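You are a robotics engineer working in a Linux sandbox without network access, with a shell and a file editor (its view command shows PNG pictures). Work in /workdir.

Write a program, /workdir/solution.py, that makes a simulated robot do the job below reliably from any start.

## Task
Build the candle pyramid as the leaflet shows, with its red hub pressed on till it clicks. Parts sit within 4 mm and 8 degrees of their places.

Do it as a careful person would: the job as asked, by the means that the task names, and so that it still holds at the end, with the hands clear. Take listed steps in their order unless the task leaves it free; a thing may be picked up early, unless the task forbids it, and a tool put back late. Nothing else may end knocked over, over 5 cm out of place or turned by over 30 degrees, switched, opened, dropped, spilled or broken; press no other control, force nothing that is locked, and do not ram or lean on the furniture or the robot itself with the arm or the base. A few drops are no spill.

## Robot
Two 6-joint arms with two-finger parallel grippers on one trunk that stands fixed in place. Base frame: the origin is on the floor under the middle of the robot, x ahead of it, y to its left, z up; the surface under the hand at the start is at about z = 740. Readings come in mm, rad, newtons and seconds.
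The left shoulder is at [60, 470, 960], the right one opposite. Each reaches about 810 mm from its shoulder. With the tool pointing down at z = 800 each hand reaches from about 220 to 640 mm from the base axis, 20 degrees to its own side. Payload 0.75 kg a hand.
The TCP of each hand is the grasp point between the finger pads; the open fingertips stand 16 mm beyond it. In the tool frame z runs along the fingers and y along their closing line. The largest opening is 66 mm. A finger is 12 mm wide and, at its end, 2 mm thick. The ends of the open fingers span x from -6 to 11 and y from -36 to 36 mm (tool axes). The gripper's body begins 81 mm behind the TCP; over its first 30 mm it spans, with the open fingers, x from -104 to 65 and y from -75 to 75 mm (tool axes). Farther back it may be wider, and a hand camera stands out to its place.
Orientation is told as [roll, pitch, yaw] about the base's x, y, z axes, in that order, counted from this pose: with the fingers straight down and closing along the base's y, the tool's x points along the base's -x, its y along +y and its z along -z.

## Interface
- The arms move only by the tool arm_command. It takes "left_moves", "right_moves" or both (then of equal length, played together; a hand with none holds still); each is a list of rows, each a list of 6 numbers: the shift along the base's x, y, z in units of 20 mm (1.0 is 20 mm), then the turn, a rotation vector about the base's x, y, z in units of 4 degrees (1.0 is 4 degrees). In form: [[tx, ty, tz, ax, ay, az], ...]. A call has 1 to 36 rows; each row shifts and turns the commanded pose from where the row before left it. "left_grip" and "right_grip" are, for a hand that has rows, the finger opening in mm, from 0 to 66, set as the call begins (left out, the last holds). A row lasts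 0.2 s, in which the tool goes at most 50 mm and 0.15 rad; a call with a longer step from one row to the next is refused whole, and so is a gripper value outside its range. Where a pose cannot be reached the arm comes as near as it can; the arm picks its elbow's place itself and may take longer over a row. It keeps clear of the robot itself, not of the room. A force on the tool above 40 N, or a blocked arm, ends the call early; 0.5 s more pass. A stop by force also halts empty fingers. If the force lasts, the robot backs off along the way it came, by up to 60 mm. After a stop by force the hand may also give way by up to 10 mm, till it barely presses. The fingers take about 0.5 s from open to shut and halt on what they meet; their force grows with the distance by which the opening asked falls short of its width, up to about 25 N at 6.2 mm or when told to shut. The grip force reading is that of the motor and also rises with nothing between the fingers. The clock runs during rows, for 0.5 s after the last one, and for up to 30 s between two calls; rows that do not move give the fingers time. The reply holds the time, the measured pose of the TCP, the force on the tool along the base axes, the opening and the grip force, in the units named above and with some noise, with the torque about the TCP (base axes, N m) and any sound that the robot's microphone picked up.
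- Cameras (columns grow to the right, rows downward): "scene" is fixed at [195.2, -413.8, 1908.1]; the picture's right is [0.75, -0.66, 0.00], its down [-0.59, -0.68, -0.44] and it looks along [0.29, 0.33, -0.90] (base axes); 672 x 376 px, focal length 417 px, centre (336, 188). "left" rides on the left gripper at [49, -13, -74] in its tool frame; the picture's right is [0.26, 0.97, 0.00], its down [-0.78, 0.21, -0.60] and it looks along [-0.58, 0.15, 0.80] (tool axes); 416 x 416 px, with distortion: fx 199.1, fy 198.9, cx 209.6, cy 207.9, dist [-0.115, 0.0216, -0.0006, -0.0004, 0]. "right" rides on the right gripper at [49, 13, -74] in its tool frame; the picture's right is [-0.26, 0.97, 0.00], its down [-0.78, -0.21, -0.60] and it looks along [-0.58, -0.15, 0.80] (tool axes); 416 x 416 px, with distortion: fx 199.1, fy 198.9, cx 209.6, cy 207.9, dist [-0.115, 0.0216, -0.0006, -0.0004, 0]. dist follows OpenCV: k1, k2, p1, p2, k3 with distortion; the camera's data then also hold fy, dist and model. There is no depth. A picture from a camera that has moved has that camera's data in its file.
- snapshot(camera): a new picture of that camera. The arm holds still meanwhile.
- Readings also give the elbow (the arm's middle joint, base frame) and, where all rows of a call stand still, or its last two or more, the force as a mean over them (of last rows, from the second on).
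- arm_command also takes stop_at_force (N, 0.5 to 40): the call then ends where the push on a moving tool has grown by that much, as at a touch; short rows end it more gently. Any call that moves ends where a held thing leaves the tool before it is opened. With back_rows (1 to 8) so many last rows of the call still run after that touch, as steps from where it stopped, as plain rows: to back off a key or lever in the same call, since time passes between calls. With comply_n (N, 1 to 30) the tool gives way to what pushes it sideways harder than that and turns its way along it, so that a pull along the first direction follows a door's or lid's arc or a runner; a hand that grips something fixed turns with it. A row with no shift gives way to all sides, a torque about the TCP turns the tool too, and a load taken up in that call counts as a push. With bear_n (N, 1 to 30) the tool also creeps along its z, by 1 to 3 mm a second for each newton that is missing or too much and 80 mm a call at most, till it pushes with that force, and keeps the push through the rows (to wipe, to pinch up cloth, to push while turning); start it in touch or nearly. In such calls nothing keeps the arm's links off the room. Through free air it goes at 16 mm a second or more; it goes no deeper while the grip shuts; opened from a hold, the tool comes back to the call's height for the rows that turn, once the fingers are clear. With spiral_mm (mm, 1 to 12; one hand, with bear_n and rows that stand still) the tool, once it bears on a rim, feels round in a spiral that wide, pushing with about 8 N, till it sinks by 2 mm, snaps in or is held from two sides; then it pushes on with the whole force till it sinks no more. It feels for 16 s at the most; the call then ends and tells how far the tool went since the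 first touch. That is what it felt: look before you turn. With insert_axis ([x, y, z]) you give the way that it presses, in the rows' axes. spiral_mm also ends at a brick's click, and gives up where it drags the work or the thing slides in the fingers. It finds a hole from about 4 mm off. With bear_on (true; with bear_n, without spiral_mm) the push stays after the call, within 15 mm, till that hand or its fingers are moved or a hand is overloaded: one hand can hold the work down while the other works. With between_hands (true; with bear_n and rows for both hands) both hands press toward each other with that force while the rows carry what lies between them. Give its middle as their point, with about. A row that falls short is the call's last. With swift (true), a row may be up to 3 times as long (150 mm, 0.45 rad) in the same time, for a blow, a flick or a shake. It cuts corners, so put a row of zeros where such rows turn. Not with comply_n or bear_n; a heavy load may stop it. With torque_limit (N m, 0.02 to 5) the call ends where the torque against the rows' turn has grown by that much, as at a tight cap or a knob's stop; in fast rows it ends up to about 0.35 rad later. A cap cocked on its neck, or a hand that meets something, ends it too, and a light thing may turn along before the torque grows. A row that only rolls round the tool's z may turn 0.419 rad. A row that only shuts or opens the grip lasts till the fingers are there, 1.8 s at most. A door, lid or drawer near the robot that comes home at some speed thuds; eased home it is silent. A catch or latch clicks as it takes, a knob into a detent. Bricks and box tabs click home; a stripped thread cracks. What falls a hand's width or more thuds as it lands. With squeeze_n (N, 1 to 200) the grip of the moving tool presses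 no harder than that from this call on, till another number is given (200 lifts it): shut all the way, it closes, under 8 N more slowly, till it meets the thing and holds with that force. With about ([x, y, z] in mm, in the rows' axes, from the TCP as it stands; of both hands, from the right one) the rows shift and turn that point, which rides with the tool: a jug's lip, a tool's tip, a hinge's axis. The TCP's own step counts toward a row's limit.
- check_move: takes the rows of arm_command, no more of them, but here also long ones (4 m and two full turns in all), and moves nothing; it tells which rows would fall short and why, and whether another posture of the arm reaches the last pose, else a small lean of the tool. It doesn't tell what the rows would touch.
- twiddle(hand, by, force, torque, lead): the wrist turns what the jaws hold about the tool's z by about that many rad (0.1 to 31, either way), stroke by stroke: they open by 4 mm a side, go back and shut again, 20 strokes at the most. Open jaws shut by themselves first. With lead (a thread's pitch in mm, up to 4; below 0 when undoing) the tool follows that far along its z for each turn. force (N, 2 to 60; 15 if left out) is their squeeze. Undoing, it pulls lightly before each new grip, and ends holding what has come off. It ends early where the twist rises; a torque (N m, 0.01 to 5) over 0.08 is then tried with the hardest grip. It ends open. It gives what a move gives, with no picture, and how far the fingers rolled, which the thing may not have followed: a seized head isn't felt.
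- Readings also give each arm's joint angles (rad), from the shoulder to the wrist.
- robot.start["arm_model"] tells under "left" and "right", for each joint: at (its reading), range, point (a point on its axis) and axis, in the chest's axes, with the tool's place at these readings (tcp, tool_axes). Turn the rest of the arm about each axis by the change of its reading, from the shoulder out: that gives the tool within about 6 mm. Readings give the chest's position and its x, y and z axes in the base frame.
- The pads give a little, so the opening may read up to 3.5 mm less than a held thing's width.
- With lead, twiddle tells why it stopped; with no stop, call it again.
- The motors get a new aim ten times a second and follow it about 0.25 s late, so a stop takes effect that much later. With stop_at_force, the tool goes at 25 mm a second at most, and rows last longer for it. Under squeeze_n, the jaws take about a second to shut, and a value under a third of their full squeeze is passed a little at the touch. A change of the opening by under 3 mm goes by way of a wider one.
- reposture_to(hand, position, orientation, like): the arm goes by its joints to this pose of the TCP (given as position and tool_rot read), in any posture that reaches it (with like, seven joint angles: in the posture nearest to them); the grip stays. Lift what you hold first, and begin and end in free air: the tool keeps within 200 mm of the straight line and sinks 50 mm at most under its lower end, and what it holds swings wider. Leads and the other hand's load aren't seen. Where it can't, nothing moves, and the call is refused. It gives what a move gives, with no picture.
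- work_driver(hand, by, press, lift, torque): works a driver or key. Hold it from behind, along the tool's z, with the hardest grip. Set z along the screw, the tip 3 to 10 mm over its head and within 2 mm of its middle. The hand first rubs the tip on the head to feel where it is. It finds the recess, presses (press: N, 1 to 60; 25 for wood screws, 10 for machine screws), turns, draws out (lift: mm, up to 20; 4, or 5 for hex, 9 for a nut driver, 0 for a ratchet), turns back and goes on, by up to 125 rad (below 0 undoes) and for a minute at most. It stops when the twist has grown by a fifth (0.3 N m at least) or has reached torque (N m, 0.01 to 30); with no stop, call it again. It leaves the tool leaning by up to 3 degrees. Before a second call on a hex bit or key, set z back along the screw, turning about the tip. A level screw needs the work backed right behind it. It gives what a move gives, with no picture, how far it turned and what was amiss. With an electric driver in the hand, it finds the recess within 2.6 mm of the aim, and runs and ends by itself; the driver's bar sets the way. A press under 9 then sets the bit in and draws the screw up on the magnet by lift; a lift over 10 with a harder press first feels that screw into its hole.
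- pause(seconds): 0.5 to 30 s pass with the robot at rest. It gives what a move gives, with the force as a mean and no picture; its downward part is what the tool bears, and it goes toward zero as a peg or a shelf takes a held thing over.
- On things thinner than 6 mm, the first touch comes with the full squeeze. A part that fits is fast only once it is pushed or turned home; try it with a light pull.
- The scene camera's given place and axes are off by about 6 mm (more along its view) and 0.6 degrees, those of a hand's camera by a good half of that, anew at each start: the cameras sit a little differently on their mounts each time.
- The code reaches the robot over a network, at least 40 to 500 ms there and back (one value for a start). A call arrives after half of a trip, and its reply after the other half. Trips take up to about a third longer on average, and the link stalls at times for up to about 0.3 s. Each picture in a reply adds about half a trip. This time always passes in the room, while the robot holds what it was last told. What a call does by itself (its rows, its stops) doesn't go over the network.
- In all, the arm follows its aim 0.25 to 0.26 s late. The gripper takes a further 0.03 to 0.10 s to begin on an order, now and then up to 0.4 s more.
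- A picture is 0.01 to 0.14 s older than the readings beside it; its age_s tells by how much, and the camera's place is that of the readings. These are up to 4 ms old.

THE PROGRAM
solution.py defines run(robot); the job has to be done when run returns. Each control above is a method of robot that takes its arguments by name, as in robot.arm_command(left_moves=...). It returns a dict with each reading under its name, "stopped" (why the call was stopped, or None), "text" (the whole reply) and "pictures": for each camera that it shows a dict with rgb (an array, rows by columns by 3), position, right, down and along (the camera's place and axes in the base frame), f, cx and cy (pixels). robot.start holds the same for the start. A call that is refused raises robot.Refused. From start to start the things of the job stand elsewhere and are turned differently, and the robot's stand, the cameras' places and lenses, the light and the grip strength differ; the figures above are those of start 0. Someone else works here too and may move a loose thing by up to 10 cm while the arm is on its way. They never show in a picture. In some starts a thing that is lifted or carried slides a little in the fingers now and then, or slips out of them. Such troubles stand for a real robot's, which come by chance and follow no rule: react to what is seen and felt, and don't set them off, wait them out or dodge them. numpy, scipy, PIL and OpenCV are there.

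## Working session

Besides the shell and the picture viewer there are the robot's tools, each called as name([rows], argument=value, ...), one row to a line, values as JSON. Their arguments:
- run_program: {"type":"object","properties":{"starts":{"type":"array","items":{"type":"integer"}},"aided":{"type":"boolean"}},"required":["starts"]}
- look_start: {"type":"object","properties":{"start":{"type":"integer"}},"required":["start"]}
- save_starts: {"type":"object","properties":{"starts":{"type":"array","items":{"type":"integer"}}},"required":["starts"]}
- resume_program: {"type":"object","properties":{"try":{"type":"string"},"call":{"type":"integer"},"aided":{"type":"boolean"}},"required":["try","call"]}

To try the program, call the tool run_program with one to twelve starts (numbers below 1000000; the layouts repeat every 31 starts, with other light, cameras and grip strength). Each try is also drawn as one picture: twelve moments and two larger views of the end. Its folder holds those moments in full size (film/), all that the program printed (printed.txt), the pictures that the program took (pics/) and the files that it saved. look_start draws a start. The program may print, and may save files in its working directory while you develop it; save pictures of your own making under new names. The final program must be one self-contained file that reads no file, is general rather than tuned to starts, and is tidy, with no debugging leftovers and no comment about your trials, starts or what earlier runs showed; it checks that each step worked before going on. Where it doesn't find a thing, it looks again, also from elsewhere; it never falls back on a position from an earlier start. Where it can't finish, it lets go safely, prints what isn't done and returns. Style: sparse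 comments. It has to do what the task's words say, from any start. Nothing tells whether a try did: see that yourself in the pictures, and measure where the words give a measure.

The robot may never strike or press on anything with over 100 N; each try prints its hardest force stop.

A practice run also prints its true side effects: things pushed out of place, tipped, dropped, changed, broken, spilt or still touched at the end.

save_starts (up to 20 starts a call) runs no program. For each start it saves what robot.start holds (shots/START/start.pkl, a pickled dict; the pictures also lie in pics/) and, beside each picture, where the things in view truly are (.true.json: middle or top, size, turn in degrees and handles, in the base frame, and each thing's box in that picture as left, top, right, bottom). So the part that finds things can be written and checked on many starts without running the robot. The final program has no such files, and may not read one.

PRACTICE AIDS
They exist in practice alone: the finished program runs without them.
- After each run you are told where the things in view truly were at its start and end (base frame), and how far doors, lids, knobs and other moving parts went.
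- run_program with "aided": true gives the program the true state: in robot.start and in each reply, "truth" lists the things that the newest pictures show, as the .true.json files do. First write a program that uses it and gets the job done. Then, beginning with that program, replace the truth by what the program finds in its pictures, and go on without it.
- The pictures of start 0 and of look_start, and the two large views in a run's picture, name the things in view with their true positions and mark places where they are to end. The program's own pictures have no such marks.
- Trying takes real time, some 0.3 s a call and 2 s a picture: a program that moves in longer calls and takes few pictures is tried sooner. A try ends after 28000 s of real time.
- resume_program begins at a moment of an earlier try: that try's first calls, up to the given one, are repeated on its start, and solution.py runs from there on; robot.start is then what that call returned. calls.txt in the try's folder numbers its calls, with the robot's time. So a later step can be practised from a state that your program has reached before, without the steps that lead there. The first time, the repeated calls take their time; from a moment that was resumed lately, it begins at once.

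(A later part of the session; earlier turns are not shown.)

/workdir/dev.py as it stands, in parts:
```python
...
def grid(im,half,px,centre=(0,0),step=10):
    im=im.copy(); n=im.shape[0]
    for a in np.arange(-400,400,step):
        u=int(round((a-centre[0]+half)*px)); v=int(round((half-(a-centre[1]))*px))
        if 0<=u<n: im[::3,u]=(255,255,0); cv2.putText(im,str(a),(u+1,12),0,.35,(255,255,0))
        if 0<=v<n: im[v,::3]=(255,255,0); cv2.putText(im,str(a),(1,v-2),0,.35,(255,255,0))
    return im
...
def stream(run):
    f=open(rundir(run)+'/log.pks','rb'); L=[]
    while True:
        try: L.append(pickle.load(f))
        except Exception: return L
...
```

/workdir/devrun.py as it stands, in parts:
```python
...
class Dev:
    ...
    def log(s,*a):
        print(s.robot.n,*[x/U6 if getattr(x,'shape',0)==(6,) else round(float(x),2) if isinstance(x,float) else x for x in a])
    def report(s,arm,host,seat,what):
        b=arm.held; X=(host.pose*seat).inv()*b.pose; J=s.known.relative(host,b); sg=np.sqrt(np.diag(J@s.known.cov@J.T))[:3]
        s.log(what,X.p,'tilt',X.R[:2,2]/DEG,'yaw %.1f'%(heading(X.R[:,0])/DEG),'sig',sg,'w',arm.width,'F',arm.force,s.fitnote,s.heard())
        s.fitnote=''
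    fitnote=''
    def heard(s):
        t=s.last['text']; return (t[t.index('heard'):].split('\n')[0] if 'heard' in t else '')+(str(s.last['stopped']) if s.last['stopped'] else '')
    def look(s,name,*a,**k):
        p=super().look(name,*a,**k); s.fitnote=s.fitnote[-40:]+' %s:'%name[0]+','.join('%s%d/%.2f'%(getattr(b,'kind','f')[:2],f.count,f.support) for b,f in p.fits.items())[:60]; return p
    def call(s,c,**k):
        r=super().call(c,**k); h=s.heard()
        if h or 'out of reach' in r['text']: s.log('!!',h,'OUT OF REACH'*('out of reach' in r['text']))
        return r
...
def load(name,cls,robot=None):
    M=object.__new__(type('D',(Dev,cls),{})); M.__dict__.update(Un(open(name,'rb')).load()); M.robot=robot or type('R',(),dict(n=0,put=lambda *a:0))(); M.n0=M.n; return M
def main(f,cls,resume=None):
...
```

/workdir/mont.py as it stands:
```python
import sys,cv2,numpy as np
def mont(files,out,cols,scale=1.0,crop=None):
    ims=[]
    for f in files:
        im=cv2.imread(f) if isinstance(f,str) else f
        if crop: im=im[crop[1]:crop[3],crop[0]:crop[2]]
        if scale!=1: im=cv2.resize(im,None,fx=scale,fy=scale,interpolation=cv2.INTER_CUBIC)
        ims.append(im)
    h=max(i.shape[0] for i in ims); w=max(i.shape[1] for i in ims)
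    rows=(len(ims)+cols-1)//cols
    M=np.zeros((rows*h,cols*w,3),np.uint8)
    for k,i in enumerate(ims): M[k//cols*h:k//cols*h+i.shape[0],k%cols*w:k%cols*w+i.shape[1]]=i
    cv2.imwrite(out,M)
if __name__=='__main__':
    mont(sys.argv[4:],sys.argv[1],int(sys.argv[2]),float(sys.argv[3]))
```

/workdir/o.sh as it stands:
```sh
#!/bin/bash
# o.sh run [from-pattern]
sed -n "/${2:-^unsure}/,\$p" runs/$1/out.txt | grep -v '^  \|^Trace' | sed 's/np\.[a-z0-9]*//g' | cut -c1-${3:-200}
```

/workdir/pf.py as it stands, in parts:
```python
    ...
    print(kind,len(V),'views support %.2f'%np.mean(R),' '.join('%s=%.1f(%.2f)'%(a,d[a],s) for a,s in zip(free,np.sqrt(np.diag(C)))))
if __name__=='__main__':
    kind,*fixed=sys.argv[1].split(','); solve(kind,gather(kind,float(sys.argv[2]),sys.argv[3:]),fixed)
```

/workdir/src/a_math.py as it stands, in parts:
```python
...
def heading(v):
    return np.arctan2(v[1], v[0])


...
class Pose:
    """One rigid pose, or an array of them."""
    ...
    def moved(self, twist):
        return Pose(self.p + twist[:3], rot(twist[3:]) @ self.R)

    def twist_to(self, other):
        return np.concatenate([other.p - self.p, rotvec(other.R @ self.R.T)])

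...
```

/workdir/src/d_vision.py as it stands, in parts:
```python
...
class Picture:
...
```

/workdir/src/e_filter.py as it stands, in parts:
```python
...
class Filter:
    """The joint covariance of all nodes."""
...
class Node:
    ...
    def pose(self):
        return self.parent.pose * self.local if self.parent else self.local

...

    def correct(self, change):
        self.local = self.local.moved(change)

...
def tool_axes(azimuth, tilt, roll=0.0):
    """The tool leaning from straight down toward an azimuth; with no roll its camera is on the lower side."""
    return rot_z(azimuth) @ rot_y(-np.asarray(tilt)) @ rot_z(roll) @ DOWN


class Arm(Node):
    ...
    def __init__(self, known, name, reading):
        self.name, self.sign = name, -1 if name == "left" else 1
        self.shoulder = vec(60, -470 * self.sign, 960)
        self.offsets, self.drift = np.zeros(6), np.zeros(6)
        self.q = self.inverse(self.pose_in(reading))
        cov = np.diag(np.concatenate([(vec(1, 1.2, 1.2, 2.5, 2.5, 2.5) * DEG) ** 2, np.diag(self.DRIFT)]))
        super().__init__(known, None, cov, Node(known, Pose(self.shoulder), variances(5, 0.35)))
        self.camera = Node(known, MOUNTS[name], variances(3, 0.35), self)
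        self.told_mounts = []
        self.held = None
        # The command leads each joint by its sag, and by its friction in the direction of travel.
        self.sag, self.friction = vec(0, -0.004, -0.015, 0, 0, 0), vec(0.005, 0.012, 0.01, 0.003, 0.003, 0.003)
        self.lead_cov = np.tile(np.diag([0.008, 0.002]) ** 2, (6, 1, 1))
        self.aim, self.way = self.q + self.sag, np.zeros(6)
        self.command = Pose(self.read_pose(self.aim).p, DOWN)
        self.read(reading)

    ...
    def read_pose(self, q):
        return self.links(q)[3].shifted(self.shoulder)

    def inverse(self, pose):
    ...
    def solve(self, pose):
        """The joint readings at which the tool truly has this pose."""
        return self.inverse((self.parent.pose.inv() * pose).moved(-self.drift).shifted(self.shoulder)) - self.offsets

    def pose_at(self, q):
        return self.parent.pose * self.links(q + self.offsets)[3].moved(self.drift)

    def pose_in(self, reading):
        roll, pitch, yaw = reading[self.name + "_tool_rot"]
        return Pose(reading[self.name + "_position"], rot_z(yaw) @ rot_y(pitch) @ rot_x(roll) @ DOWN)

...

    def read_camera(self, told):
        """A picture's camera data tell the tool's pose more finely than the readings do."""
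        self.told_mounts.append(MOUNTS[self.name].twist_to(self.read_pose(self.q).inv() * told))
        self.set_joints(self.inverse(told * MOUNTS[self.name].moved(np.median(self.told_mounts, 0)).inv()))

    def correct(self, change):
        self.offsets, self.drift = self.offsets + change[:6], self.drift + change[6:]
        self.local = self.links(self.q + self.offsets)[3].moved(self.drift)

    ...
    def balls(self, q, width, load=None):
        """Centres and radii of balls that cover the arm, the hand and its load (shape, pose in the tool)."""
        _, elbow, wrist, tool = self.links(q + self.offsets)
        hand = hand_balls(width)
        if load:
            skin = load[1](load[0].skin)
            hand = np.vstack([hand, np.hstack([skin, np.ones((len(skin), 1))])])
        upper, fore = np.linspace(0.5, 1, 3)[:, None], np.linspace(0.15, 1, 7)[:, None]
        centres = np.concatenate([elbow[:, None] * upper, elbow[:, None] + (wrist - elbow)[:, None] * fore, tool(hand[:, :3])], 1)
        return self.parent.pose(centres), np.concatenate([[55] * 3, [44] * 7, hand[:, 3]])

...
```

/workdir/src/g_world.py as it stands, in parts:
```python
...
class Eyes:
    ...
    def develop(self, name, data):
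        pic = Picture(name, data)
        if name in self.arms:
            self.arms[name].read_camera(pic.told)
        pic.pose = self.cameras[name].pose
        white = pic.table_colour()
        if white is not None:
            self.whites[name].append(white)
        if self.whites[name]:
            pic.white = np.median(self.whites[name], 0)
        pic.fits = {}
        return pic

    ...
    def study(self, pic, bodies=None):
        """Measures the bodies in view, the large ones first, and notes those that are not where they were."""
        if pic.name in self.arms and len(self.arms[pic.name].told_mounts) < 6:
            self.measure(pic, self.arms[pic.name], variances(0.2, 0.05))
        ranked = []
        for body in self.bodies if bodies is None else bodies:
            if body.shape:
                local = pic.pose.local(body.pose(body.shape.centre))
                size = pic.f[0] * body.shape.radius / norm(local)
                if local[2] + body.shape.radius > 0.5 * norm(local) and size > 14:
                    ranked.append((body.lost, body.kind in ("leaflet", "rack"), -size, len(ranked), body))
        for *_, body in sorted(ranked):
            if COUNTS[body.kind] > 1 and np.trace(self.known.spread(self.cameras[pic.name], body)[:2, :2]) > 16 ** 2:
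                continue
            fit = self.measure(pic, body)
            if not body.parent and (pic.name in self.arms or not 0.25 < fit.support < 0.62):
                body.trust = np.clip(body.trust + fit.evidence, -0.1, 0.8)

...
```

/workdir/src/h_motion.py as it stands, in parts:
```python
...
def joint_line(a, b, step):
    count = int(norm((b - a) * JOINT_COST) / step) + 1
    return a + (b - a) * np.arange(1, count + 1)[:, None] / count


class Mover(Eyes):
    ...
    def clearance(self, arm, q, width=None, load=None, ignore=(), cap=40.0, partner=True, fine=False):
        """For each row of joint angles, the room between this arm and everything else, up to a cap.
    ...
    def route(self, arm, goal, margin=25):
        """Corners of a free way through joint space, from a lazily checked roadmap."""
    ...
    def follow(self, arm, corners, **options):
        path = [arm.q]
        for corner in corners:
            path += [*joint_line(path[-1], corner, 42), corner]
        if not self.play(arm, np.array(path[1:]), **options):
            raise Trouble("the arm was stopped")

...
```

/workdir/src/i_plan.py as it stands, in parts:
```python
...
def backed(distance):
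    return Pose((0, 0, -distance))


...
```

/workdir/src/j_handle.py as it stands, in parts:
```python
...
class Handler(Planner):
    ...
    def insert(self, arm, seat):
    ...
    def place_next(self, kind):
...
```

```bash
cd /workdir; cat > t21.py <<'E'
from dev import *
np.set_printoptions(formatter={'float':lambda x:'%6.2f'%x})
for run,h in (('016_start0','right'),):
    L=[e for e in stream(run) if e[0]!='pic']; A=Arm(Filter(),h,L[0][2]); prev=None; still=[]
    for i,(n,k,r) in enumerate(L):
        if h+'_position' in r:
            X=A.pose_in(r); j=np.delete(r[h+'_joint angles'],2); moved=n=='arm_command' and h+'_moves' in k
            if not moved and prev is not None: still.append(np.r_[prev[0].twist_to(X)*[1,1,1,1e3,1e3,1e3],1e3*(j-prev[1])])
            prev=X,j; t=r['time']
        if h in (r.get('pictures') or {}):
            told=Picture(h,dict(r['pictures'][h],rgb=np.zeros((416,416,3)))).told
            T=told*MOUNTS[h].inv()
            print(i,'moved' if moved else 'still',X.twist_to(T)*[1,1,1,1e3,1e3,1e3],'cam-joint',1e3*(A.inverse(T)-j),'pose-joint',1e3*(A.inverse(X)-j))
    print(np.array(still).round(1)[:12]); print(r.keys()); print([e[2]['pictures'][h] for e in L if h in (e[2].get('pictures')or{})][-1])
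E
python t21.py
```

```text
0 still [ -1.44   0.46   0.38  -1.56  -0.02   2.00] cam-joint [  3.53  -1.45   1.74  -1.60   0.54   3.39] pose-joint [  0.20  -0.46   1.38  -0.69  -1.34   1.97]
10 moved [ -1.17   0.35   0.63  -1.92   0.19   2.06] cam-joint [  2.31  -2.20  -0.31  -1.68   1.01   3.55] pose-joint [  0.03   0.21  -0.64   0.83  -1.02   1.22]
16 moved [ -0.53  -0.33   0.62  -1.63   1.14   0.60] cam-joint [  2.76  -1.70   0.49   3.64   2.61  -3.57] pose-joint [  1.12   1.81   0.56  -1.00   0.56   2.20]
24 moved [ -0.99   0.71   0.02  -1.39  -0.37  -0.22] cam-joint [  4.34  -2.00   2.01  -3.22   1.39   7.23] pose-joint [ -0.59  -0.37   0.28   2.26  -0.71  -0.97]
26 moved [ -0.47  -0.29   0.75  -2.72   0.87  -0.78] cam-joint [  1.00  -3.78   1.11   3.61   0.81  -5.10] pose-joint [  0.06  -1.24   0.88  -1.62  -2.29   1.53]
30 moved [ -0.79   0.47   0.24  -0.77   1.22   0.56] cam-joint [  1.33  -1.64   2.73  -5.12   0.50   4.59] pose-joint [  0.07   0.55   0.20  -3.66  -0.39   3.14]
32 moved [ -0.91   0.38   0.13  -1.70   1.67   0.94] cam-joint [  1.45  -2.27   3.22  -3.90  -0.13   4.64] pose-joint [  0.09  -0.11   0.20  -1.08  -0.91   2.66]
36 moved [ -0.81   0.52   0.33  -2.39  -0.09   0.69] cam-joint [  1.40  -3.02   4.41  -3.28  -1.39   4.60] pose-joint [ -0.55  -0.05   0.16   1.07  -0.01   0.66]
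43 moved [ -0.80   0.54   0.21  -2.07   1.14   0.60] cam-joint [  1.46  -3.13   3.63  -3.15  -0.16   3.79] pose-joint [ -0.43  -0.85   0.69   0.30  -0.61   0.76]
46 still [ -0.96   0.64  -0.20  -0.90  -0.54   1.32] cam-joint [  1.52   0.07  -0.39  -1.52   2.15   2.47] pose-joint [ -0.69  -0.04  -0.96   0.22   1.89   0.93]
51 moved [ -1.19   0.10  -0.25  -2.38   1.01   0.82] cam-joint [  2.34  -1.07   2.05  -1.87   0.96   3.25] pose-joint [  0.40  -0.11   0.13  -1.24  -0.99   2.66]
56 moved [ -1.15   0.24   0.18  -1.60   0.22   0.87] cam-joint [  2.77  -1.36   2.72  -1.54   1.22   2.80] pose-joint [  0.69   0.11   0.92  -0.44  -0.38   1.72]
62 moved [ -1.15   0.52  -0.10  -2.00   0.59   0.62] cam-joint [  2.48  -1.51   0.25  -2.08   1.13   2.03] pose-joint [  0.06  -1.54   0.50  -1.26  -1.70   1.00]
65 moved [ -1.21   0.40  -0.15  -1.46   0.84   1.19] cam-joint [  3.47  -1.26   1.33  -1.47   0.12   3.49] pose-joint [  1.36  -0.57   0.05  -1.34  -1.27   3.07]
71 moved [ -1.18   0.41   0.08  -3.27  -0.09   0.42] cam-joint [  2.85  -0.64   1.71  -2.83   2.95   3.21] pose-joint [ -0.02  -0.64   2.49  -0.93  -1.51   1.94]
[[  0.10   0.00   0.00  -1.00  -2.00   0.00   0.00   0.00   0.00  -2.00   0.00   0.00]
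 [  0.00   0.00   0.00   0.00   0.00   0.00   0.00   0.00   0.00   0.00   0.00   0.00]
 [ -0.80  -0.10  -0.60  -1.90   0.60  -0.40   0.00  -1.00   2.00   0.00   0.00   0.00]
 [ -0.20   0.10  -0.20   0.00   0.00   0.00   0.00   0.00   2.00   0.00   0.00   0.00]
 [ -0.60  -0.20  -0.50  -1.10   2.60  -2.40   0.00   0.00   1.00  -1.00   1.00   0.00]
 [ -0.10  -1.00  -0.40  -3.20   0.00   1.20   0.00   2.00   4.00  -2.00   0.00   0.00]
 [ -0.20  -0.30  -0.30  -1.90   0.00   1.90   2.00   0.00   0.00   0.00   0.00   0.00]
 [  0.00   0.10  -0.20  -1.30  -0.00   3.50   0.00   2.00   2.00  -2.00   0.00   0.00]
 [ -0.30  -0.30  -0.40  -1.70   2.20  -1.10   0.00   0.00   1.00   0.00   0.00   0.00]
 [  0.50  -0.10  -0.10  -0.30   0.90  -2.00   0.00   0.00   0.00   0.00  -2.00   0.00]
 [ -0.70   0.30   0.80   0.00   0.00   0.00   1.00  -2.00   2.00   0.00   2.00   1.00]]
dict_keys(['stopped', 'text', 'time', 'left_position', 'left_tool_rot', 'left_wrist_force', 'left_mean force', 'left_wrist_torque', 'left_width', 'left_gripper_force', 'left_joint angles', 'left_elbow', 'right_position', 'right_tool_rot', 'right_wrist_force', 'right_mean force', 'right_wrist_torque', 'right_width', 'right_gripper_force', 'right_joint angles', 'right_elbow', "right joints allow a turn about the tool's z of", 'chest position', 'chest axes', 'pictures'])
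{'position': array([375.00, -15.70, 930.40]), 'right': array([ -0.12,   0.97,   0.19]), 'down': array([  0.33,  -0.14,   0.93]), 'along': array([  0.94,   0.18,  -0.30]), 'f': 199.1, 'cx': 209.6, 'cy': 207.9, 'fy': 198.9, 'dist': array([ -0.12,   0.02,  -0.00,  -0.00,   0.00]), 'model': 'radial', 'age_s': 0.018}
```

```bash
cd /workdir; cat > t22.py <<'E'
from dev import *
np.set_printoptions(formatter={'float':lambda x:'%3.0f'%x})
for run,h in (('016_start0','left'),('014_start2','right'),('014_start2','left')):
    L=[e for e in stream(run) if e[0]!='pic']; A=Arm(Filter(),h,L[0][2]); C=A.command; line='';n_=0
    for i,(n,k,r) in enumerate(L):
        if h+'_position' in r:
            j=np.delete(r[h+'_joint angles'],2); moved=n=='arm_command' and h+'_moves' in k
            if moved:
                for row in k[h+'_moves']: C=C.moved(np.array(row)*np.repeat([20,4*DEG],3))
                if n_>1: print(line)
                j0,t0=j,r['time']; line=f'{i} lead {1e3*(A.inverse(C)-j)}'; n_=0
            elif i and line:
                n_+=1
                if n_ in(1,2,8): line+=' | %.1f %s'%(r['time']-t0,1e3*(j-j0))
E
python t22.py
```

```text
2 lead [ -6  -9   2   1  -9   0] | 1.3 [ -2   0   2   0   0   0] | 5.9 [ -2   0   4   1   0   0]
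8 lead [ -0  -6  -7  -1  -5   3] | 3.2 [  0   0   2   0   0   0] | 9.5 [  0  -1   3   0   0   0]
12 lead [ -4   2  -6  11   0   2] | 9.6 [  0   0   3   0   0   0] | 11.4 [ -2   0   3   0   0   0]
21 lead [  8   2 -22   3  -2  12] | 7.9 [  2   2  -3   0  -1   2] | 14.4 [  3   2  -5   0  -1   2]
27 lead [ -2  -9  -4  -5  -4   3] | 6.4 [  0  -2   2   0   0   0] | 9.8 [ -2  -2   4  -2   0   0] | 16.6 [ -2  -3   5  -2   0   0]
45 lead [  3  -1 -28   3   2   8] | 1.7 [  0   0   0   0   0   0] | 2.7 [  0   2   0   0   0   0] | 9.8 [  2   2  -4   2   0   0]
4 lead [ 13 -17   9 -10 -15  21] | 10.0 [  0  -1   4   0  -1   0] | 17.8 [  0  -1   4   0  -1  -2]
12 lead [ 10   5 -24  -1  -4  18] | 8.8 [  1   2  -5   0  -2   1] | 17.2 [  1   4  -7   0  -2   1]
36 lead [ -4 -23 -22   8  -7 -10] | 4.6 [  0  -2  -7   9   9 -11] | 8.0 [  0  -2  -9   9   9 -13]
2 lead [  1 -13   2  -3  -9   6] | 1.7 [  0   0   0   0   0   0] | 6.3 [  0   0   2   0   0   0]
8 lead [  9 -12   1  -9  -7   8] | 3.2 [  0  -2   0  -1   0   0] | 10.6 [  0  -2   2  -1   2  -2]
16 lead [ 11   2 -15   3  -5  -3] | 7.3 [  2   0  -1  -2   0   0] | 14.0 [  2   2  -3  -2   2   0]
22 lead [ 19  -6  -0  -9 -12  13] | 4.8 [  2  -2   2   0   0   0] | 13.0 [  2  -2   3   0   0   0]
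28 lead [  7   4 -25 -10  -7  18] | 9.6 [  2   2  -3   0  -2   0] | 10.8 [  2   2  -3   0  -2   0]
50 lead [  7  -6  -5  -4  -8   3] | 9.8 [  0  -2   2   0   0   0] | 11.0 [  0  -2   2   0   0   0]
55 lead [  6  -8 -14  -3  -9  20] | 3.2 [  0   0  -2   0   0   2] | 8.8 [ -2  -1  -3   0   0   2] | 19.8 [ -2  -1  -5   0   0   4]
73 lead [  1   2 -22   7   2  13] | 3.4 [  0   0  -2   0   0   2] | 4.8 [  0   0  -2   2   0   2] | 16.9 [  0   2  -5   2   0   2]
```

```bash
cd /workdir; python - <<'E'
p='src/e_filter.py'; s=open(p).read()
a=s.index("    def read_camera(self"); b=s.index("    def correct(self, change):\n        self.offsets")
s=s[:a]+s[b:]
a=s.index("    def pose_in(self"); b=s.index("    def correct(self, change):\n        self.offsets")
s=s[:a]+'''    def joints_in(self, reading):
        return np.delete(reading[self.name + "_joint angles"], 2)

    def read(self, reading):
        q = self.joints_in(reading)
        keep = np.exp(-norm(q - self.q) - 0.05 * (q != self.q).any())
        rows, cov = slice(self.index.start + 6, self.index.stop), self.known.cov
        cov[rows] *= keep
        cov[:, rows] *= keep
        cov[rows, rows] += (1.003 - keep ** 2) * self.DRIFT
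        self.q, self.drift = q, self.drift * keep
        self.width, self.force = reading[self.name + "_width"], np.array(reading[self.name + "_wrist_force"])
        self.correct(np.zeros(12))

'''+s[b:]
s=s.replace("self.q = self.inverse(self.pose_in(reading))","self.q = self.joints_in(reading)").replace("        self.told_mounts = []\n","")
open(p,'w').write(s)
p='src/g_world.py'; s=open(p).read()
s=s.replace('''        if name in self.arms:
            self.arms[name].read_camera(pic.told)
''','')
s=s.replace("len(self.arms[pic.name].told_mounts) < 6","len(self.whites[pic.name]) < 6")
open(p,'w').write(s)
E
cat > t23.py <<'E'
from devrun import *
M=load('runs/016_start0/ck_71.pkl',Handler)
L=[e for e in stream('016_start0') if e[0]!='pic']
for a in M.arms.values(): a.read(L[-1][2])
M.park=lambda a:0
def pick(arm,body,grip):
    goal=arm.solve(body.pose*grip*backed(BACK_OFF)); print(arm.name,arm.q,goal,arm.width,body.pose.p,arm.pose_at(goal).p)
    print(M.clearance(arm,np.array([arm.q,goal])),M.clearance(arm,joint_line(arm.q,goal,15)).round(), M.route(arm,goal)); sys.exit()
M.pick=pick; M.place_next('tree')
E
python t23.py
```

```text
0 tree [(np.float64(0.27), 'left', np.int64(4)), (np.float64(0.01), 'left', np.int64(4)), (np.float64(0.01), 'right', np.int64(4))]
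left [-0.3  -0.39  1.91 -0.04  1.43  0.01] [ 1.09  0.93  1.17 -0.62  1.6   2.37] 65.9 [379.81 162.67 738.99] [365.2  128.99 803.24]
[40.  19.9] [40. 40. 40. 40. 40. 40. 40. 40. 40. 40. 40. 40. 40. 40. 40. 40. 40. 40. 40. 40. 40. 40. 40. 40. 40. 40. 39. 38. 37. 36. 34. 33. 32. 31. 29. 28. 27. 26. 25. 24. 23. 23. 22. 21. 20. 20. 19. 19. 18.
 18. 17. 17. 17. 17. 17. 17. 17. 17. 18. 18. 18. 19. 19. 20.] None
```

```bash
cd /workdir; sed -i 's/upper, fore = np.linspace(0.5, 1, 3)/upper, fore = np.linspace(0.7, 1, 3)/' src/e_filter.py; python t23.py | tail -2; python - <<'E'
p='/workdir/devrun.py'; s=open(p).read()
s=s.replace("    fitnote=''\n","""    fitnote=''
    def reach(s,arm,goal,tolerance=0.6,point=(0,0,0),*a,**k):
        s.errs=[]; s.want=goal(point),point; super().reach(arm,goal,tolerance,point,*a,**k); s.fitnote+=' e'+'>'.join('%.1f'%e for e in s.errs); s.want=None
    want=None
    def slide(s,arm,*a,**k):
        r=super().slide(arm,*a,**k)
        if s.want: s.errs.append(norm(arm.pose(s.want[1])-s.want[0]))
        return r
""")
s=s.replace("'w',arm.width,'F',arm.force,s.fitnote","'Fz',arm.force[2],s.fitnote").replace("s.log(what,X.p,'tilt',X.R[:2,2]/DEG,'yaw %.1f'%(heading(X.R[:,0])/DEG),'sig',sg,","s.log(what,X.p.round(1),'tilt',(X.R[:2,2]/DEG).round(1),*['yaw %.1f'%(heading(X.R[:,0])/DEG)]*(b.kind in('yoke','vane')),'sig %.1f'%sg.max(),")
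s=s.replace("s.fitnote=s.fitnote[-40:]+","s.fitnote=s.fitnote[-25:]+")
open(p,'w').write(s)
E
```

```text
[40.   22.03] [40. 40. 40. 40. 40. 40. 40. 40. 40. 40. 40. 40. 40. 40. 40. 40. 40. 40. 40. 40. 40. 40. 40. 40. 40. 40. 40. 40. 40. 40. 40. 40. 40. 40. 40. 40. 40. 40. 40. 40. 40. 40. 40. 40. 40. 40. 40. 40. 40.
 40. 40. 40. 40. 40. 40. 40. 40. 35. 28. 25. 26. 28. 27. 22.] [array([ 1.09,  0.93,  1.17, -0.62,  1.6 ,  2.37])]
```

run_program(starts=[0,2], aided=true)

```text
start 0: the program ran to its end; ended at 282 s after 133 calls; force stops 0; side effects: py tree0 is still touched; picture: runs/017_start0/film.png
truly, at the start (base frame, mm): pyramid base middle [484.0, 4.0, 760.0], turned -85.0 degrees; turntable middle [579.0, -512.0, 835.0], turned 41.0 degrees; little fir tree middle [380.0, 163.0, 772.0], turned -178.0 degrees; pyramid candle middle [323.0, 427.0, 782.0], turned -94.0 degrees; little fir tree middle [345.0, 297.0, 772.0], turned -118.0 degrees; pyramid candle middle [320.0, 382.0, 782.0], turned -94.0 degrees; little fir tree middle [291.0, 75.0, 772.0], turned 111.0 degrees; pyramid candle middle [316.0, 337.0, 782.0], turned -94.0 degrees; turned pillar middle [504.0, -216.0, 841.0], turned -76.0 degrees; turned pillar middle [514.0, -260.0, 841.0], turned -76.0 degrees; turned pillar middle [525.0, -303.0, 841.0], turned -76.0 degrees; three-armed yoke middle [366.0, -220.0, 745.0], turned -88.0 degrees; pyramid vane middle [579.0, 436.0, 747.0], turned -12.0 degrees; pyramid vane middle [508.0, 365.0, 765.0], turned 0.0 degrees; pyramid vane middle [404.0, 346.0, 747.0], turned 79.0 degrees; pyramid vane middle [508.0, 265.0, 765.0], turned 0.0 degrees
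truly, at the end (base frame, mm): pyramid base middle [484.0, 4.0, 760.0], turned -85.0 degrees; turntable middle [486.0, 5.0, 864.0], turned 117.0 degrees; little fir tree middle [513.0, 18.0, 829.0], turned 11.0 degrees; pyramid candle middle [323.0, 427.0, 782.0], turned -94.0 degrees; little fir tree middle [345.0, 297.0, 772.0], turned -118.0 degrees; pyramid candle middle [320.0, 382.0, 782.0], turned -94.0 degrees; pyramid candle middle [316.0, 337.0, 782.0], turned -94.0 degrees; turned pillar middle [504.0, -216.0, 841.0], turned -76.0 degrees; turned pillar middle [514.0, -260.0, 841.0], turned -76.0 degrees; turned pillar middle [525.0, -303.0, 841.0], turned -76.0 degrees; three-armed yoke middle [366.0, -220.0, 745.0], turned -88.0 degrees; pyramid vane middle [579.0, 436.0, 747.0], turned -12.0 degrees; pyramid vane middle [508.0, 365.0, 765.0], turned 0.0 degrees; pyramid vane middle [404.0, 346.0, 747.0], turned 79.0 degrees; pyramid vane middle [508.0, 265.0, 765.0], turned 0.0 degrees; pyramid vane middle [508.0, 215.0, 765.0], turned 0.0 degrees
andle.py", line 87, in insert
    raise Trouble("it does not go in")
dev.Trouble: it does not go in

start 2: the program ran to its end; ended at 274 s after 100 calls; force stops 0; side effects: none; picture: runs/017_start2/film.png
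truly, at the start (base frame, mm): pyramid base middle [409.0, -51.0, 760.0], turned 177.0 degrees; turntable middle [607.0, -449.0, 835.0], turned 32.0 degrees; little fir tree middle [332.0, 262.0, 772.0], turned 38.0 degrees; pyramid candle middle [239.0, 307.0, 782.0], turned -85.0 degrees; little fir tree middle [240.0, 22.0, 772.0], turned 70.0 degrees; pyramid candle middle [244.0, 262.0, 782.0], turned -85.0 degrees; little fir tree middle [238.0, 432.0, 772.0], turned -64.0 degrees; pyramid candle middle [248.0, 217.0, 782.0], turned -85.0 degrees; turned pillar middle [488.0, -278.0, 841.0], turned -88.0 degrees; turned pillar middle [489.0, -323.0, 841.0], turned -88.0 degrees; turned pillar middle [490.0, -368.0, 841.0], turned -88.0 degrees; three-armed yoke middle [335.0, -269.0, 745.0], turned -175.0 degrees; pyramid vane middle [523.0, 428.0, 747.0], turned 93.0 degrees; pyramid vane middle [346.0, 437.0, 747.0], turned 94.0 degrees; pyramid vane middle [483.0, 259.0, 765.0], turned -3.0 degrees; pyramid vane middle [481.0, 209.0, 765.0], turned -3.0 degrees
truly, at the end (base frame, mm): pyramid base middle [409.0, -51.0, 760.0], turned 177.0 degrees; turntable middle [409.0, -51.0, 864.0], turned 43.0 degrees; little fir tree middle [332.0, 262.0, 772.0], turned 38.0 degrees; pyramid candle middle [239.0, 307.0, 782.0], turned -85.0 degrees; little fir tree middle [240.0, 22.0, 772.0], turned 70.0 degrees; pyramid candle middle [244.0, 262.0, 782.0], turned -85.0 degrees; little fir tree middle [238.0, 432.0, 772.0], turned -64.0 degrees; pyramid candle middle [248.0, 217.0, 782.0], turned -85.0 degrees; turned pillar middle [488.0, -278.0, 841.0], turned -88.0 degrees; turned pillar middle [489.0, -323.0, 841.0], turned -88.0 degrees; turned pillar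 middle [490.0, -368.0, 841.0], turned -88.0 degrees; three-armed yoke middle [335.0, -269.0, 745.0], turned -175.0 degrees; pyramid vane middle [523.0, 428.0, 747.0], turned 93.0 degrees; pyramid vane middle [346.0, 437.0, 747.0], turned 94.0 degrees; pyramid vane middle [483.0, 259.0, 765.0], turned -3.0 degrees; pyramid vane middle [481.0, 209.0, 765.0], turned -3.0 degrees
            ~~~^^^^^^^^^^^^^^^^^^^^^^^^^^^^^^^^^^^^^^^
ValueError: min() iterable argument is empty
```

```bash
cd /workdir; ./o.sh 017_start0 | grep -v 'at grip' | cut -c1-150 | head -80
```

```text
unsure ['rack', 'candle']
== checkpoint 51 t=157 cpu 44
53 turntable [((0.01), 'right', (0))]
65 closed 13.0 [-0.7  -0.03 -1.01  0.1  -0.11  0.02]
67 lifted 13.0 [ 0.01  0.01 -0.19 -0.14 -0.09 -0.15]
== checkpoint 67 t=188 cpu 45
71 over [-4.8 -6.1 31.9] tilt [-0.  -0.5] sig 0.3 Fz -0.5 77 r:tu347/0.80,ba64/0.80 l:tu259/0.69,ba198/0.62 
74 moved [ 0.7 -1.1 25.6] tilt [-0.   0.4] sig 0.6 Fz -1.3  e4.1>4.0>2.8 
76 over [ 0.  -0.9 26. ] tilt [-0.1  0.4] sig 0.3 Fz -1.3  r:tu349/0.80,ba65/0.85 l:tu261/0.70,ba193/0.62 
79 moved [ 0.2 -0.8 22.1] tilt [-0.1  0. ] sig 0.6 Fz 1.4  e2.5>1.7>1.2 
81 over [ 0.8 -0.7 21.7] tilt [-0.3  0.1] sig 0.3 Fz 1.4  r:tu352/0.80,ba70/0.83 l:tu260/0.73,ba181/0.65 
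84 moved [-0.9  0.4 22.6] tilt [0.1 0. ] sig 0.5 Fz -2.1  e1.9>1.3>1.1 
85 pushed [-0.3 -0.3 16.4] tilt [ 0.3 -0.1] sig 0.6 Fz 1.7  
87 seen [-1.2 -0.6 15.9] tilt [0.1 0. ] sig 0.3 Fz 1.7  r:tu350/0.80,ba90/0.82 l:tu265/0.71,ba173/0.60 
88 pushed [-0.4 -0.4 -0.3] tilt [ 0.2 -0.2] sig 0.5 Fz 5.2  
90 seen [-0.6 -0.4  0.1] tilt [ 0.  -0.2] sig 0.3 Fz 5.2  r:tu346/0.82,ba162/0.71 l:tu248/0.69,ba174/0.59 
95 sits [-0.25 -0.81 -0.03] 0.59
== checkpoint 95 t=219 cpu 49
97 tree [((0.01), 'left', (4)), ((0.01), 'left', (4)), ((0.01), 'right', (4))]
110 closed 26.1 [-0.04  0.55 -0.18  0.03 -0.27 -0.03]
112 lifted 26.1 [-0.07  0.1  -0.14  0.07  0.4  -0.07]
== checkpoint 112 t=250 cpu 51
117 over [ 5.5  0.2 24.7] tilt [ 0.1 -0.1] sig 0.4 Fz 2.1 .51,ba101/0.70,tr105/0.55 r:tu261/0.76,ba213/0.68,tr19/0.95 
120 moved [ 0.8 -1.3 19.5] tilt [-0.3  0.3] sig 0.6 Fz 2.1  e4.1>1.6>2.1 
122 over [ 1.2 -1.7 18.5] tilt [-0.2  0.1] sig 0.4 Fz 2.1 0.51,ba99/0.74,tr105/0.54 r:tu255/0.71,ba211/0.65,tr9/0.56 
125 moved [-1.   0.2 10.4] tilt [ 0.1 -0.2] sig 0.6 Fz -2.2  e1.8>1.4>2.8 
127 over [ 0.2 -0.3 10.6] tilt [ 0.1 -0.3] sig 0.4 Fz -2.2 .47,ba119/0.62,tr104/0.56 r:tu244/0.76,ba215/0.69,tr10/0.70 
130 moved [-1.   0.8  9.5] tilt [ 0.2 -0.2] sig 0.6 Fz -4.7  e5.3>4.3>3.7 
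131 pushed [-0.  -1.5 10.7] tilt [-0.2  0.5] sig 0.6 Fz 2.6  
133 seen [ 0.6 -1.6 10.8] tilt [-0.1  0.4] sig 1.2 Fz 2.6 .48,ba105/0.66,tr102/0.50 r:tu247/0.74,ba212/0.67,tr8/0.50 
dev.Trouble: it does not go in
cpu 53.733141364000005 calls 133
```

```bash
cd /workdir; cat > jl.py <<'E'
"joint leads per call"
from dev import *
def leads(run,h):
    L=[e for e in stream(run) if e[0]!='pic']; A=Arm(Filter(),h,L[0][2]); C=A.command; out=[]
    for i,(n,k,r) in enumerate(L):
        if n=='arm_command' and h+'_moves' in k:
            q0=A.q; aims=[A.inverse(C)]
            for row in k[h+'_moves']: C=C.moved(np.array(row)*np.repeat([20,4*DEG],3)); aims.append(A.inverse(C))
            A.read(r); out.append((i,np.array(aims),q0,A.q,r['time'],A.width))
        elif h+'_position' in r: A.read(r)
    return out
if __name__=='__main__':
    np.set_printoptions(formatter={'float':lambda x:'%4.0f'%x})
    for i,aims,q0,q,t,w in leads(sys.argv[1],sys.argv[2]):
        if int(sys.argv[3])<=i<=int(sys.argv[4]): print(i,len(aims)-1,'daim',1e3*(aims[-1]-aims[0]),'dq',1e3*(q-q0),'lead',1e3*(aims[-1]-q)); Q=q
    print(Q*1e3)
E
python jl.py 017_start0 right 68 88; python jl.py 017_start0 left 98 131
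```

```text
68 23 daim [1018  283 -465 -432   14   -6] dq [1028  250 -443 -428    7    5] lead [  -4   12  -51   -2    6   -7]
72 3 daim [ -26   12  -12   28   -7  -27] dq [ -26   12  -14   26   -5  -35] lead [  -3   10  -46   -0    5    1]
73 2 daim [   9    0   16   -9    4   17] dq [   1    4    0    0    2    6] lead [   5    6  -30   -9    7   12]
74 2 daim [   5  -19    2   -4    0    1] dq [   7    0    0   -3    5    7] lead [   3  -13  -29   -9    2    6]
77 2 daim [   1   22   11  -12  -15   16] dq [   0    2   12  -23  -16   19] lead [   4    7  -30    1    3    3]
78 2 daim [   1   -0  -19   11    3  -14] dq [   0    0   -7   12    4   -4] lead [   4    7  -42    1    1   -7]
79 2 daim [   1    0   18   -6   -3   -2] dq [   2    0    7   -2   -4   -5] lead [   3    7  -31   -3    2   -4]
82 2 daim [  -6  -22    3    0   -5   10] dq [   0    0    2    2   -8   -2] lead [  -3  -15  -30   -5    5    9]
83 2 daim [  -1   -2  -15   -0    4    2] dq [   0    0  -10   -2   14    4] lead [  -4  -17  -35   -3   -4    6]
84 2 daim [  -0   -1   16    5   -6  -13] dq [  -2    0    6    6  -13   -9] lead [  -2  -18  -25   -4    2    2]
85 5 daim [  -0   30   11  -12  -18   19] dq [   0    1   21  -11  -24   14] lead [  -2   11  -35   -5    9    8]
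88 9 daim [  -1   21   28  -24  -49   31] dq [   0   20   21  -24  -38   30] lead [  -3   12  -28   -5   -2    9]
[ 949  777 1169 -492  702  913]
98 26 daim [1386 1349 -796 -577  211 2391] dq [1389 1348 -780 -571  201 2404] lead [  -2   -3  -20   -8    5    3]
100 4 daim [ -62   25   30   32  -12   63] dq [ -57   21   26   28  -14   66] lead [  -7    1  -16   -4    7    0]
101 2 daim [  -3    3  -15  -10    5  -11] dq [   0    5   -7   -9    8   -2] lead [ -10   -1  -24   -5    4   -8]
103 3 daim [ -26   27  -18   23   12   44] dq [ -28   24  -12   18    7   33] lead [  -8    2  -30   -0    8    3]
104 2 daim [   7    2   -4    2    2    1] dq [   0    4   -9    1    6    0] lead [  -1   -0  -25    1    4    4]
105 2 daim [   1   -9    9    1   -4    1] dq [   0    0    0    4   -6    0] lead [  -0  -10  -17   -1    6    5]
107 2 daim [   1   18  -24    2   20    4] dq [   0    7  -12    2   21    9] lead [   0    1  -28   -1    5   -1]
108 2 daim [   0    1   -2    0   -3  -13] dq [   0    2   -4    1    0   -5] lead [   1   -1  -26   -2    2   -9]
109 1 daim [   0    0    0    0    0    0] dq [   0    0   -3    2    0   -5] lead [   1   -1  -23   -4    2   -4]
110 1 daim [   0    0    0    0    0    0] dq [   0    1   -2    0    2    0] lead [   1   -2  -21   -4    0   -4]
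111 10 daim [   0  -91   21   -4   62  -37] dq [   0  -64   11   -2   56  -34] lead [   1  -28  -11   -6    6   -7]
113 36 daim [-421    4 -139 1333 -713 -3829] dq [-428  -21 -131 1325 -709 -3841] lead [   8   -3  -19    3    2    5]
114 3 daim [   5   12   -2   55  -33 -115] dq [   5   10    0   58  -33 -119] lead [   8   -1  -21   -0    2    9]
118 3 daim [   9    0   32   15  -26  -20] dq [   9    0   33   10  -27  -14] lead [   7   -3  -24    4    5    4]
119 2 daim [  -0   -0  -18    2    5   -2] dq [   0    0  -13    4    7   -1] lead [   7   -3  -29    3    4    3]
120 2 daim [   0    0    8   -0   -3   -1] dq [   0    0    0    0   -6   -4] lead [   7   -3  -22    3    7    6]
123 3 daim [   0    6   12    9  -10  -14] dq [   2    9    2    7   -1   -9] lead [   5   -6  -11    5   -2    1]
124 2 daim [  -9  -15    5    0   -3   -1] dq [   0    0    0   -2   -2    4] lead [  -4  -20   -7    7   -3   -3]
125 2 daim [  -2   -4    4    1   -2   -2] dq [   0    0    7    0   -5   -2] lead [  -5  -24  -10    8    0   -4]
128 2 daim [  -0   -7   10    6   -5   -7] dq [  -2    0    7    0    0    0] lead [  -3  -31   -7   14   -5  -11]
129 3 daim [  11   -4   -1    3   -1   -3] dq [   0   -2    4    8   -4  -12] lead [   7  -33  -12    8   -2   -2]
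130 2 daim [   1   -2  -14   -7    6   15] dq [   2    0   -2   -1    0    5] lead [   6  -35  -23    2    4    8]
131 3 daim [   0   31   -2   13  -13  -24] dq [   0    3   -7    5   -3  -12] lead [   6   -8  -19   10   -6   -4]
[ 597  942 1042  850  908 -1562]
```

```bash
cd /workdir; cat > solution.py <<'E'
import sys; sys.path.insert(0,'/workdir')
from devrun import *
def job(M):
    arm=M.arms['left']; t=time.time()
    q=arm.solve(Pose((480,20,900),tool_axes(-.5,.8))); M.floor=TABLE_Z; M.follow(arm,[q]); aim=arm.aim.copy()
    def go(d,n=1,hold=1):
        rows=[]
        for k in range(n):
            aim[:]+=d/n; tw=arm.command.twist_to(arm.read_pose(aim)); arm.command=arm.command.moved(tw); rows.append((tw/np.repeat([20,4*DEG],3)).tolist())
        M.call('arm_command',left_moves=rows+[[0]*6]*hold)
    E=np.eye(6)
    for j,s in ((2,.004),(4,.003)):
        for sg,n in ((1,9),(-1,11),(1,7)):
            for _ in range(n): go(E[j]*s*sg,hold=0)
    R=np.random.default_rng(0)
    for n in (1,4):
        for _ in range(25): go(R.choice([-1,1],6)*R.uniform(.3,1.3,6)*vec(.02,.04,.03,.02,.02,.02),n)
    print('wall',time.time()-t,M.last['time'])
run=main(job,Handler)
E
```

```text
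(no output)
```

run_program(starts=[0], aided=true)

```text
start 0: the program ran to its end; ended at 56 s after 66 calls; force stops 0; side effects: none; picture: runs/018_start0/film.png
truly, at the start (base frame, mm): pyramid base middle [484.0, 4.0, 760.0], turned -85.0 degrees; turntable middle [579.0, -512.0, 835.0], turned 41.0 degrees; little fir tree middle [380.0, 163.0, 772.0], turned -178.0 degrees; pyramid candle middle [323.0, 427.0, 782.0], turned -94.0 degrees; little fir tree middle [345.0, 297.0, 772.0], turned -118.0 degrees; pyramid candle middle [320.0, 382.0, 782.0], turned -94.0 degrees; little fir tree middle [291.0, 75.0, 772.0], turned 111.0 degrees; pyramid candle middle [316.0, 337.0, 782.0], turned -94.0 degrees; turned pillar middle [504.0, -216.0, 841.0], turned -76.0 degrees; turned pillar middle [514.0, -260.0, 841.0], turned -76.0 degrees; turned pillar middle [525.0, -303.0, 841.0], turned -76.0 degrees; three-armed yoke middle [366.0, -220.0, 745.0], turned -88.0 degrees; pyramid vane middle [579.0, 436.0, 747.0], turned -12.0 degrees; pyramid vane middle [508.0, 365.0, 765.0], turned 0.0 degrees; pyramid vane middle [404.0, 346.0, 747.0], turned 79.0 degrees; pyramid vane middle [508.0, 265.0, 765.0], turned 0.0 degrees
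truly, at the end (base frame, mm): pyramid base middle [484.0, 4.0, 760.0], turned -85.0 degrees; turntable middle [579.0, -512.0, 835.0], turned 41.0 degrees; little fir tree middle [380.0, 163.0, 772.0], turned -178.0 degrees; pyramid candle middle [323.0, 427.0, 782.0], turned -94.0 degrees; little fir tree middle [345.0, 297.0, 772.0], turned -118.0 degrees; pyramid candle middle [320.0, 382.0, 782.0], turned -94.0 degrees; little fir tree middle [291.0, 75.0, 772.0], turned 111.0 degrees; pyramid candle middle [316.0, 337.0, 782.0], turned -94.0 degrees; turned pillar middle [504.0, -216.0, 841.0], turned -76.0 degrees; turned pillar middle [514.0, -260.0, 841.0], turned -76.0 degrees; turned pillar middle [525.0, -303.0, 841.0], turned -76.0 degrees; three-armed yoke middle [366.0, -220.0, 745.0], turned -88.0 degrees; pyramid vane middle [579.0, 436.0, 747.0], turned -12.0 degrees; pyramid vane middle [508.0, 365.0, 765.0], turned 0.0 degrees; pyramid vane middle [404.0, 346.0, 747.0], turned 79.0 degrees; pyramid vane middle [508.0, 265.0, 765.0], turned 0.0 degrees
answer
Refused: row 1 steps farther than a row can; nothing moved
```

```bash
cd /workdir; cat runs/018_start0/out.txt; cat > t24.py <<'E'
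from jl import *
import matplotlib; matplotlib.use('Agg'); import matplotlib.pyplot as plt
O=leads('018_start0','left')[1:]; A=np.array([o[1][-1] for o in O]); Q=np.array([o[3] for o in O])
f,ax=plt.subplots(6,2,figsize=(16,11))
for j in range(6):
    ax[j,0].plot(1e3*(A[:54,j]-Q[0,j]),'.-'); ax[j,0].plot(1e3*(Q[:54,j]-Q[0,j]),'.-')
    for s,c in ((slice(54,79),'r'),(slice(79,None),'b')): ax[j,1].plot(1e3*np.diff(Q[:,j],prepend=0)[s],1e3*(A-Q)[s,j],c+'o')
    ax[j,1].grid()
plt.tight_layout(); plt.savefig('v/a.png',dpi=80)
E
rm -f v/a.png; python t24.py
```

```text
Traceback (most recent call last):
  File "/workdir/devrun.py", line 73, in run
    f(M)
    ~^^^
  File "solution.py", line 17, in job
    for _ in range(25): go(R.choice([-1,1],6)*R.uniform(.3,1.3,6)*vec(.02,.04,.03,.02,.02,.02),n)
                        ~~^^^^^^^^^^^^^^^^^^^^^^^^^^^^^^^^^^^^^^^^^^^^^^^^^^^^^^^^^^^^^^^^^^^^^^^
  File "solution.py", line 10, in go
    M.call('arm_command',left_moves=rows+[[0]*6]*hold)
    ~~~~~~^^^^^^^^^^^^^^^^^^^^^^^^^^^^^^^^^^^^^^^^^^^^
  File "/workdir/devrun.py", line 51, in call
    r=super().call(c,**k); h=s.heard()
  File "/workdir/src/h_motion.py", line 37, in call
    self.last = getattr(self.robot, control)(**arguments)
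                ~~~~~~~~~~~~~~~~~~~~~~~~~~~~^^^^^^^^^^^^^
  File "/workdir/devrun.py", line 13, in f
    r=getattr(s.rb,n)(**k); s.n+=1; s.put((n,k,slim(r))); return r
Refused: row 1 steps farther than a row can; nothing moved
cpu 0.2699878390000001 calls 65Traceback (most recent call last):
  File "/workdir/t24.py", line 2, in <module>
    import matplotlib; matplotlib.use('Agg'); import matplotlib.pyplot as plt
    ^^^^^^^^^^^^^^^^^
ModuleNotFoundError: No module named 'matplotlib'
```

View /workdir/v/a.png

```text
The path /workdir/v/a.png does not exist. Please provide a valid path.
```

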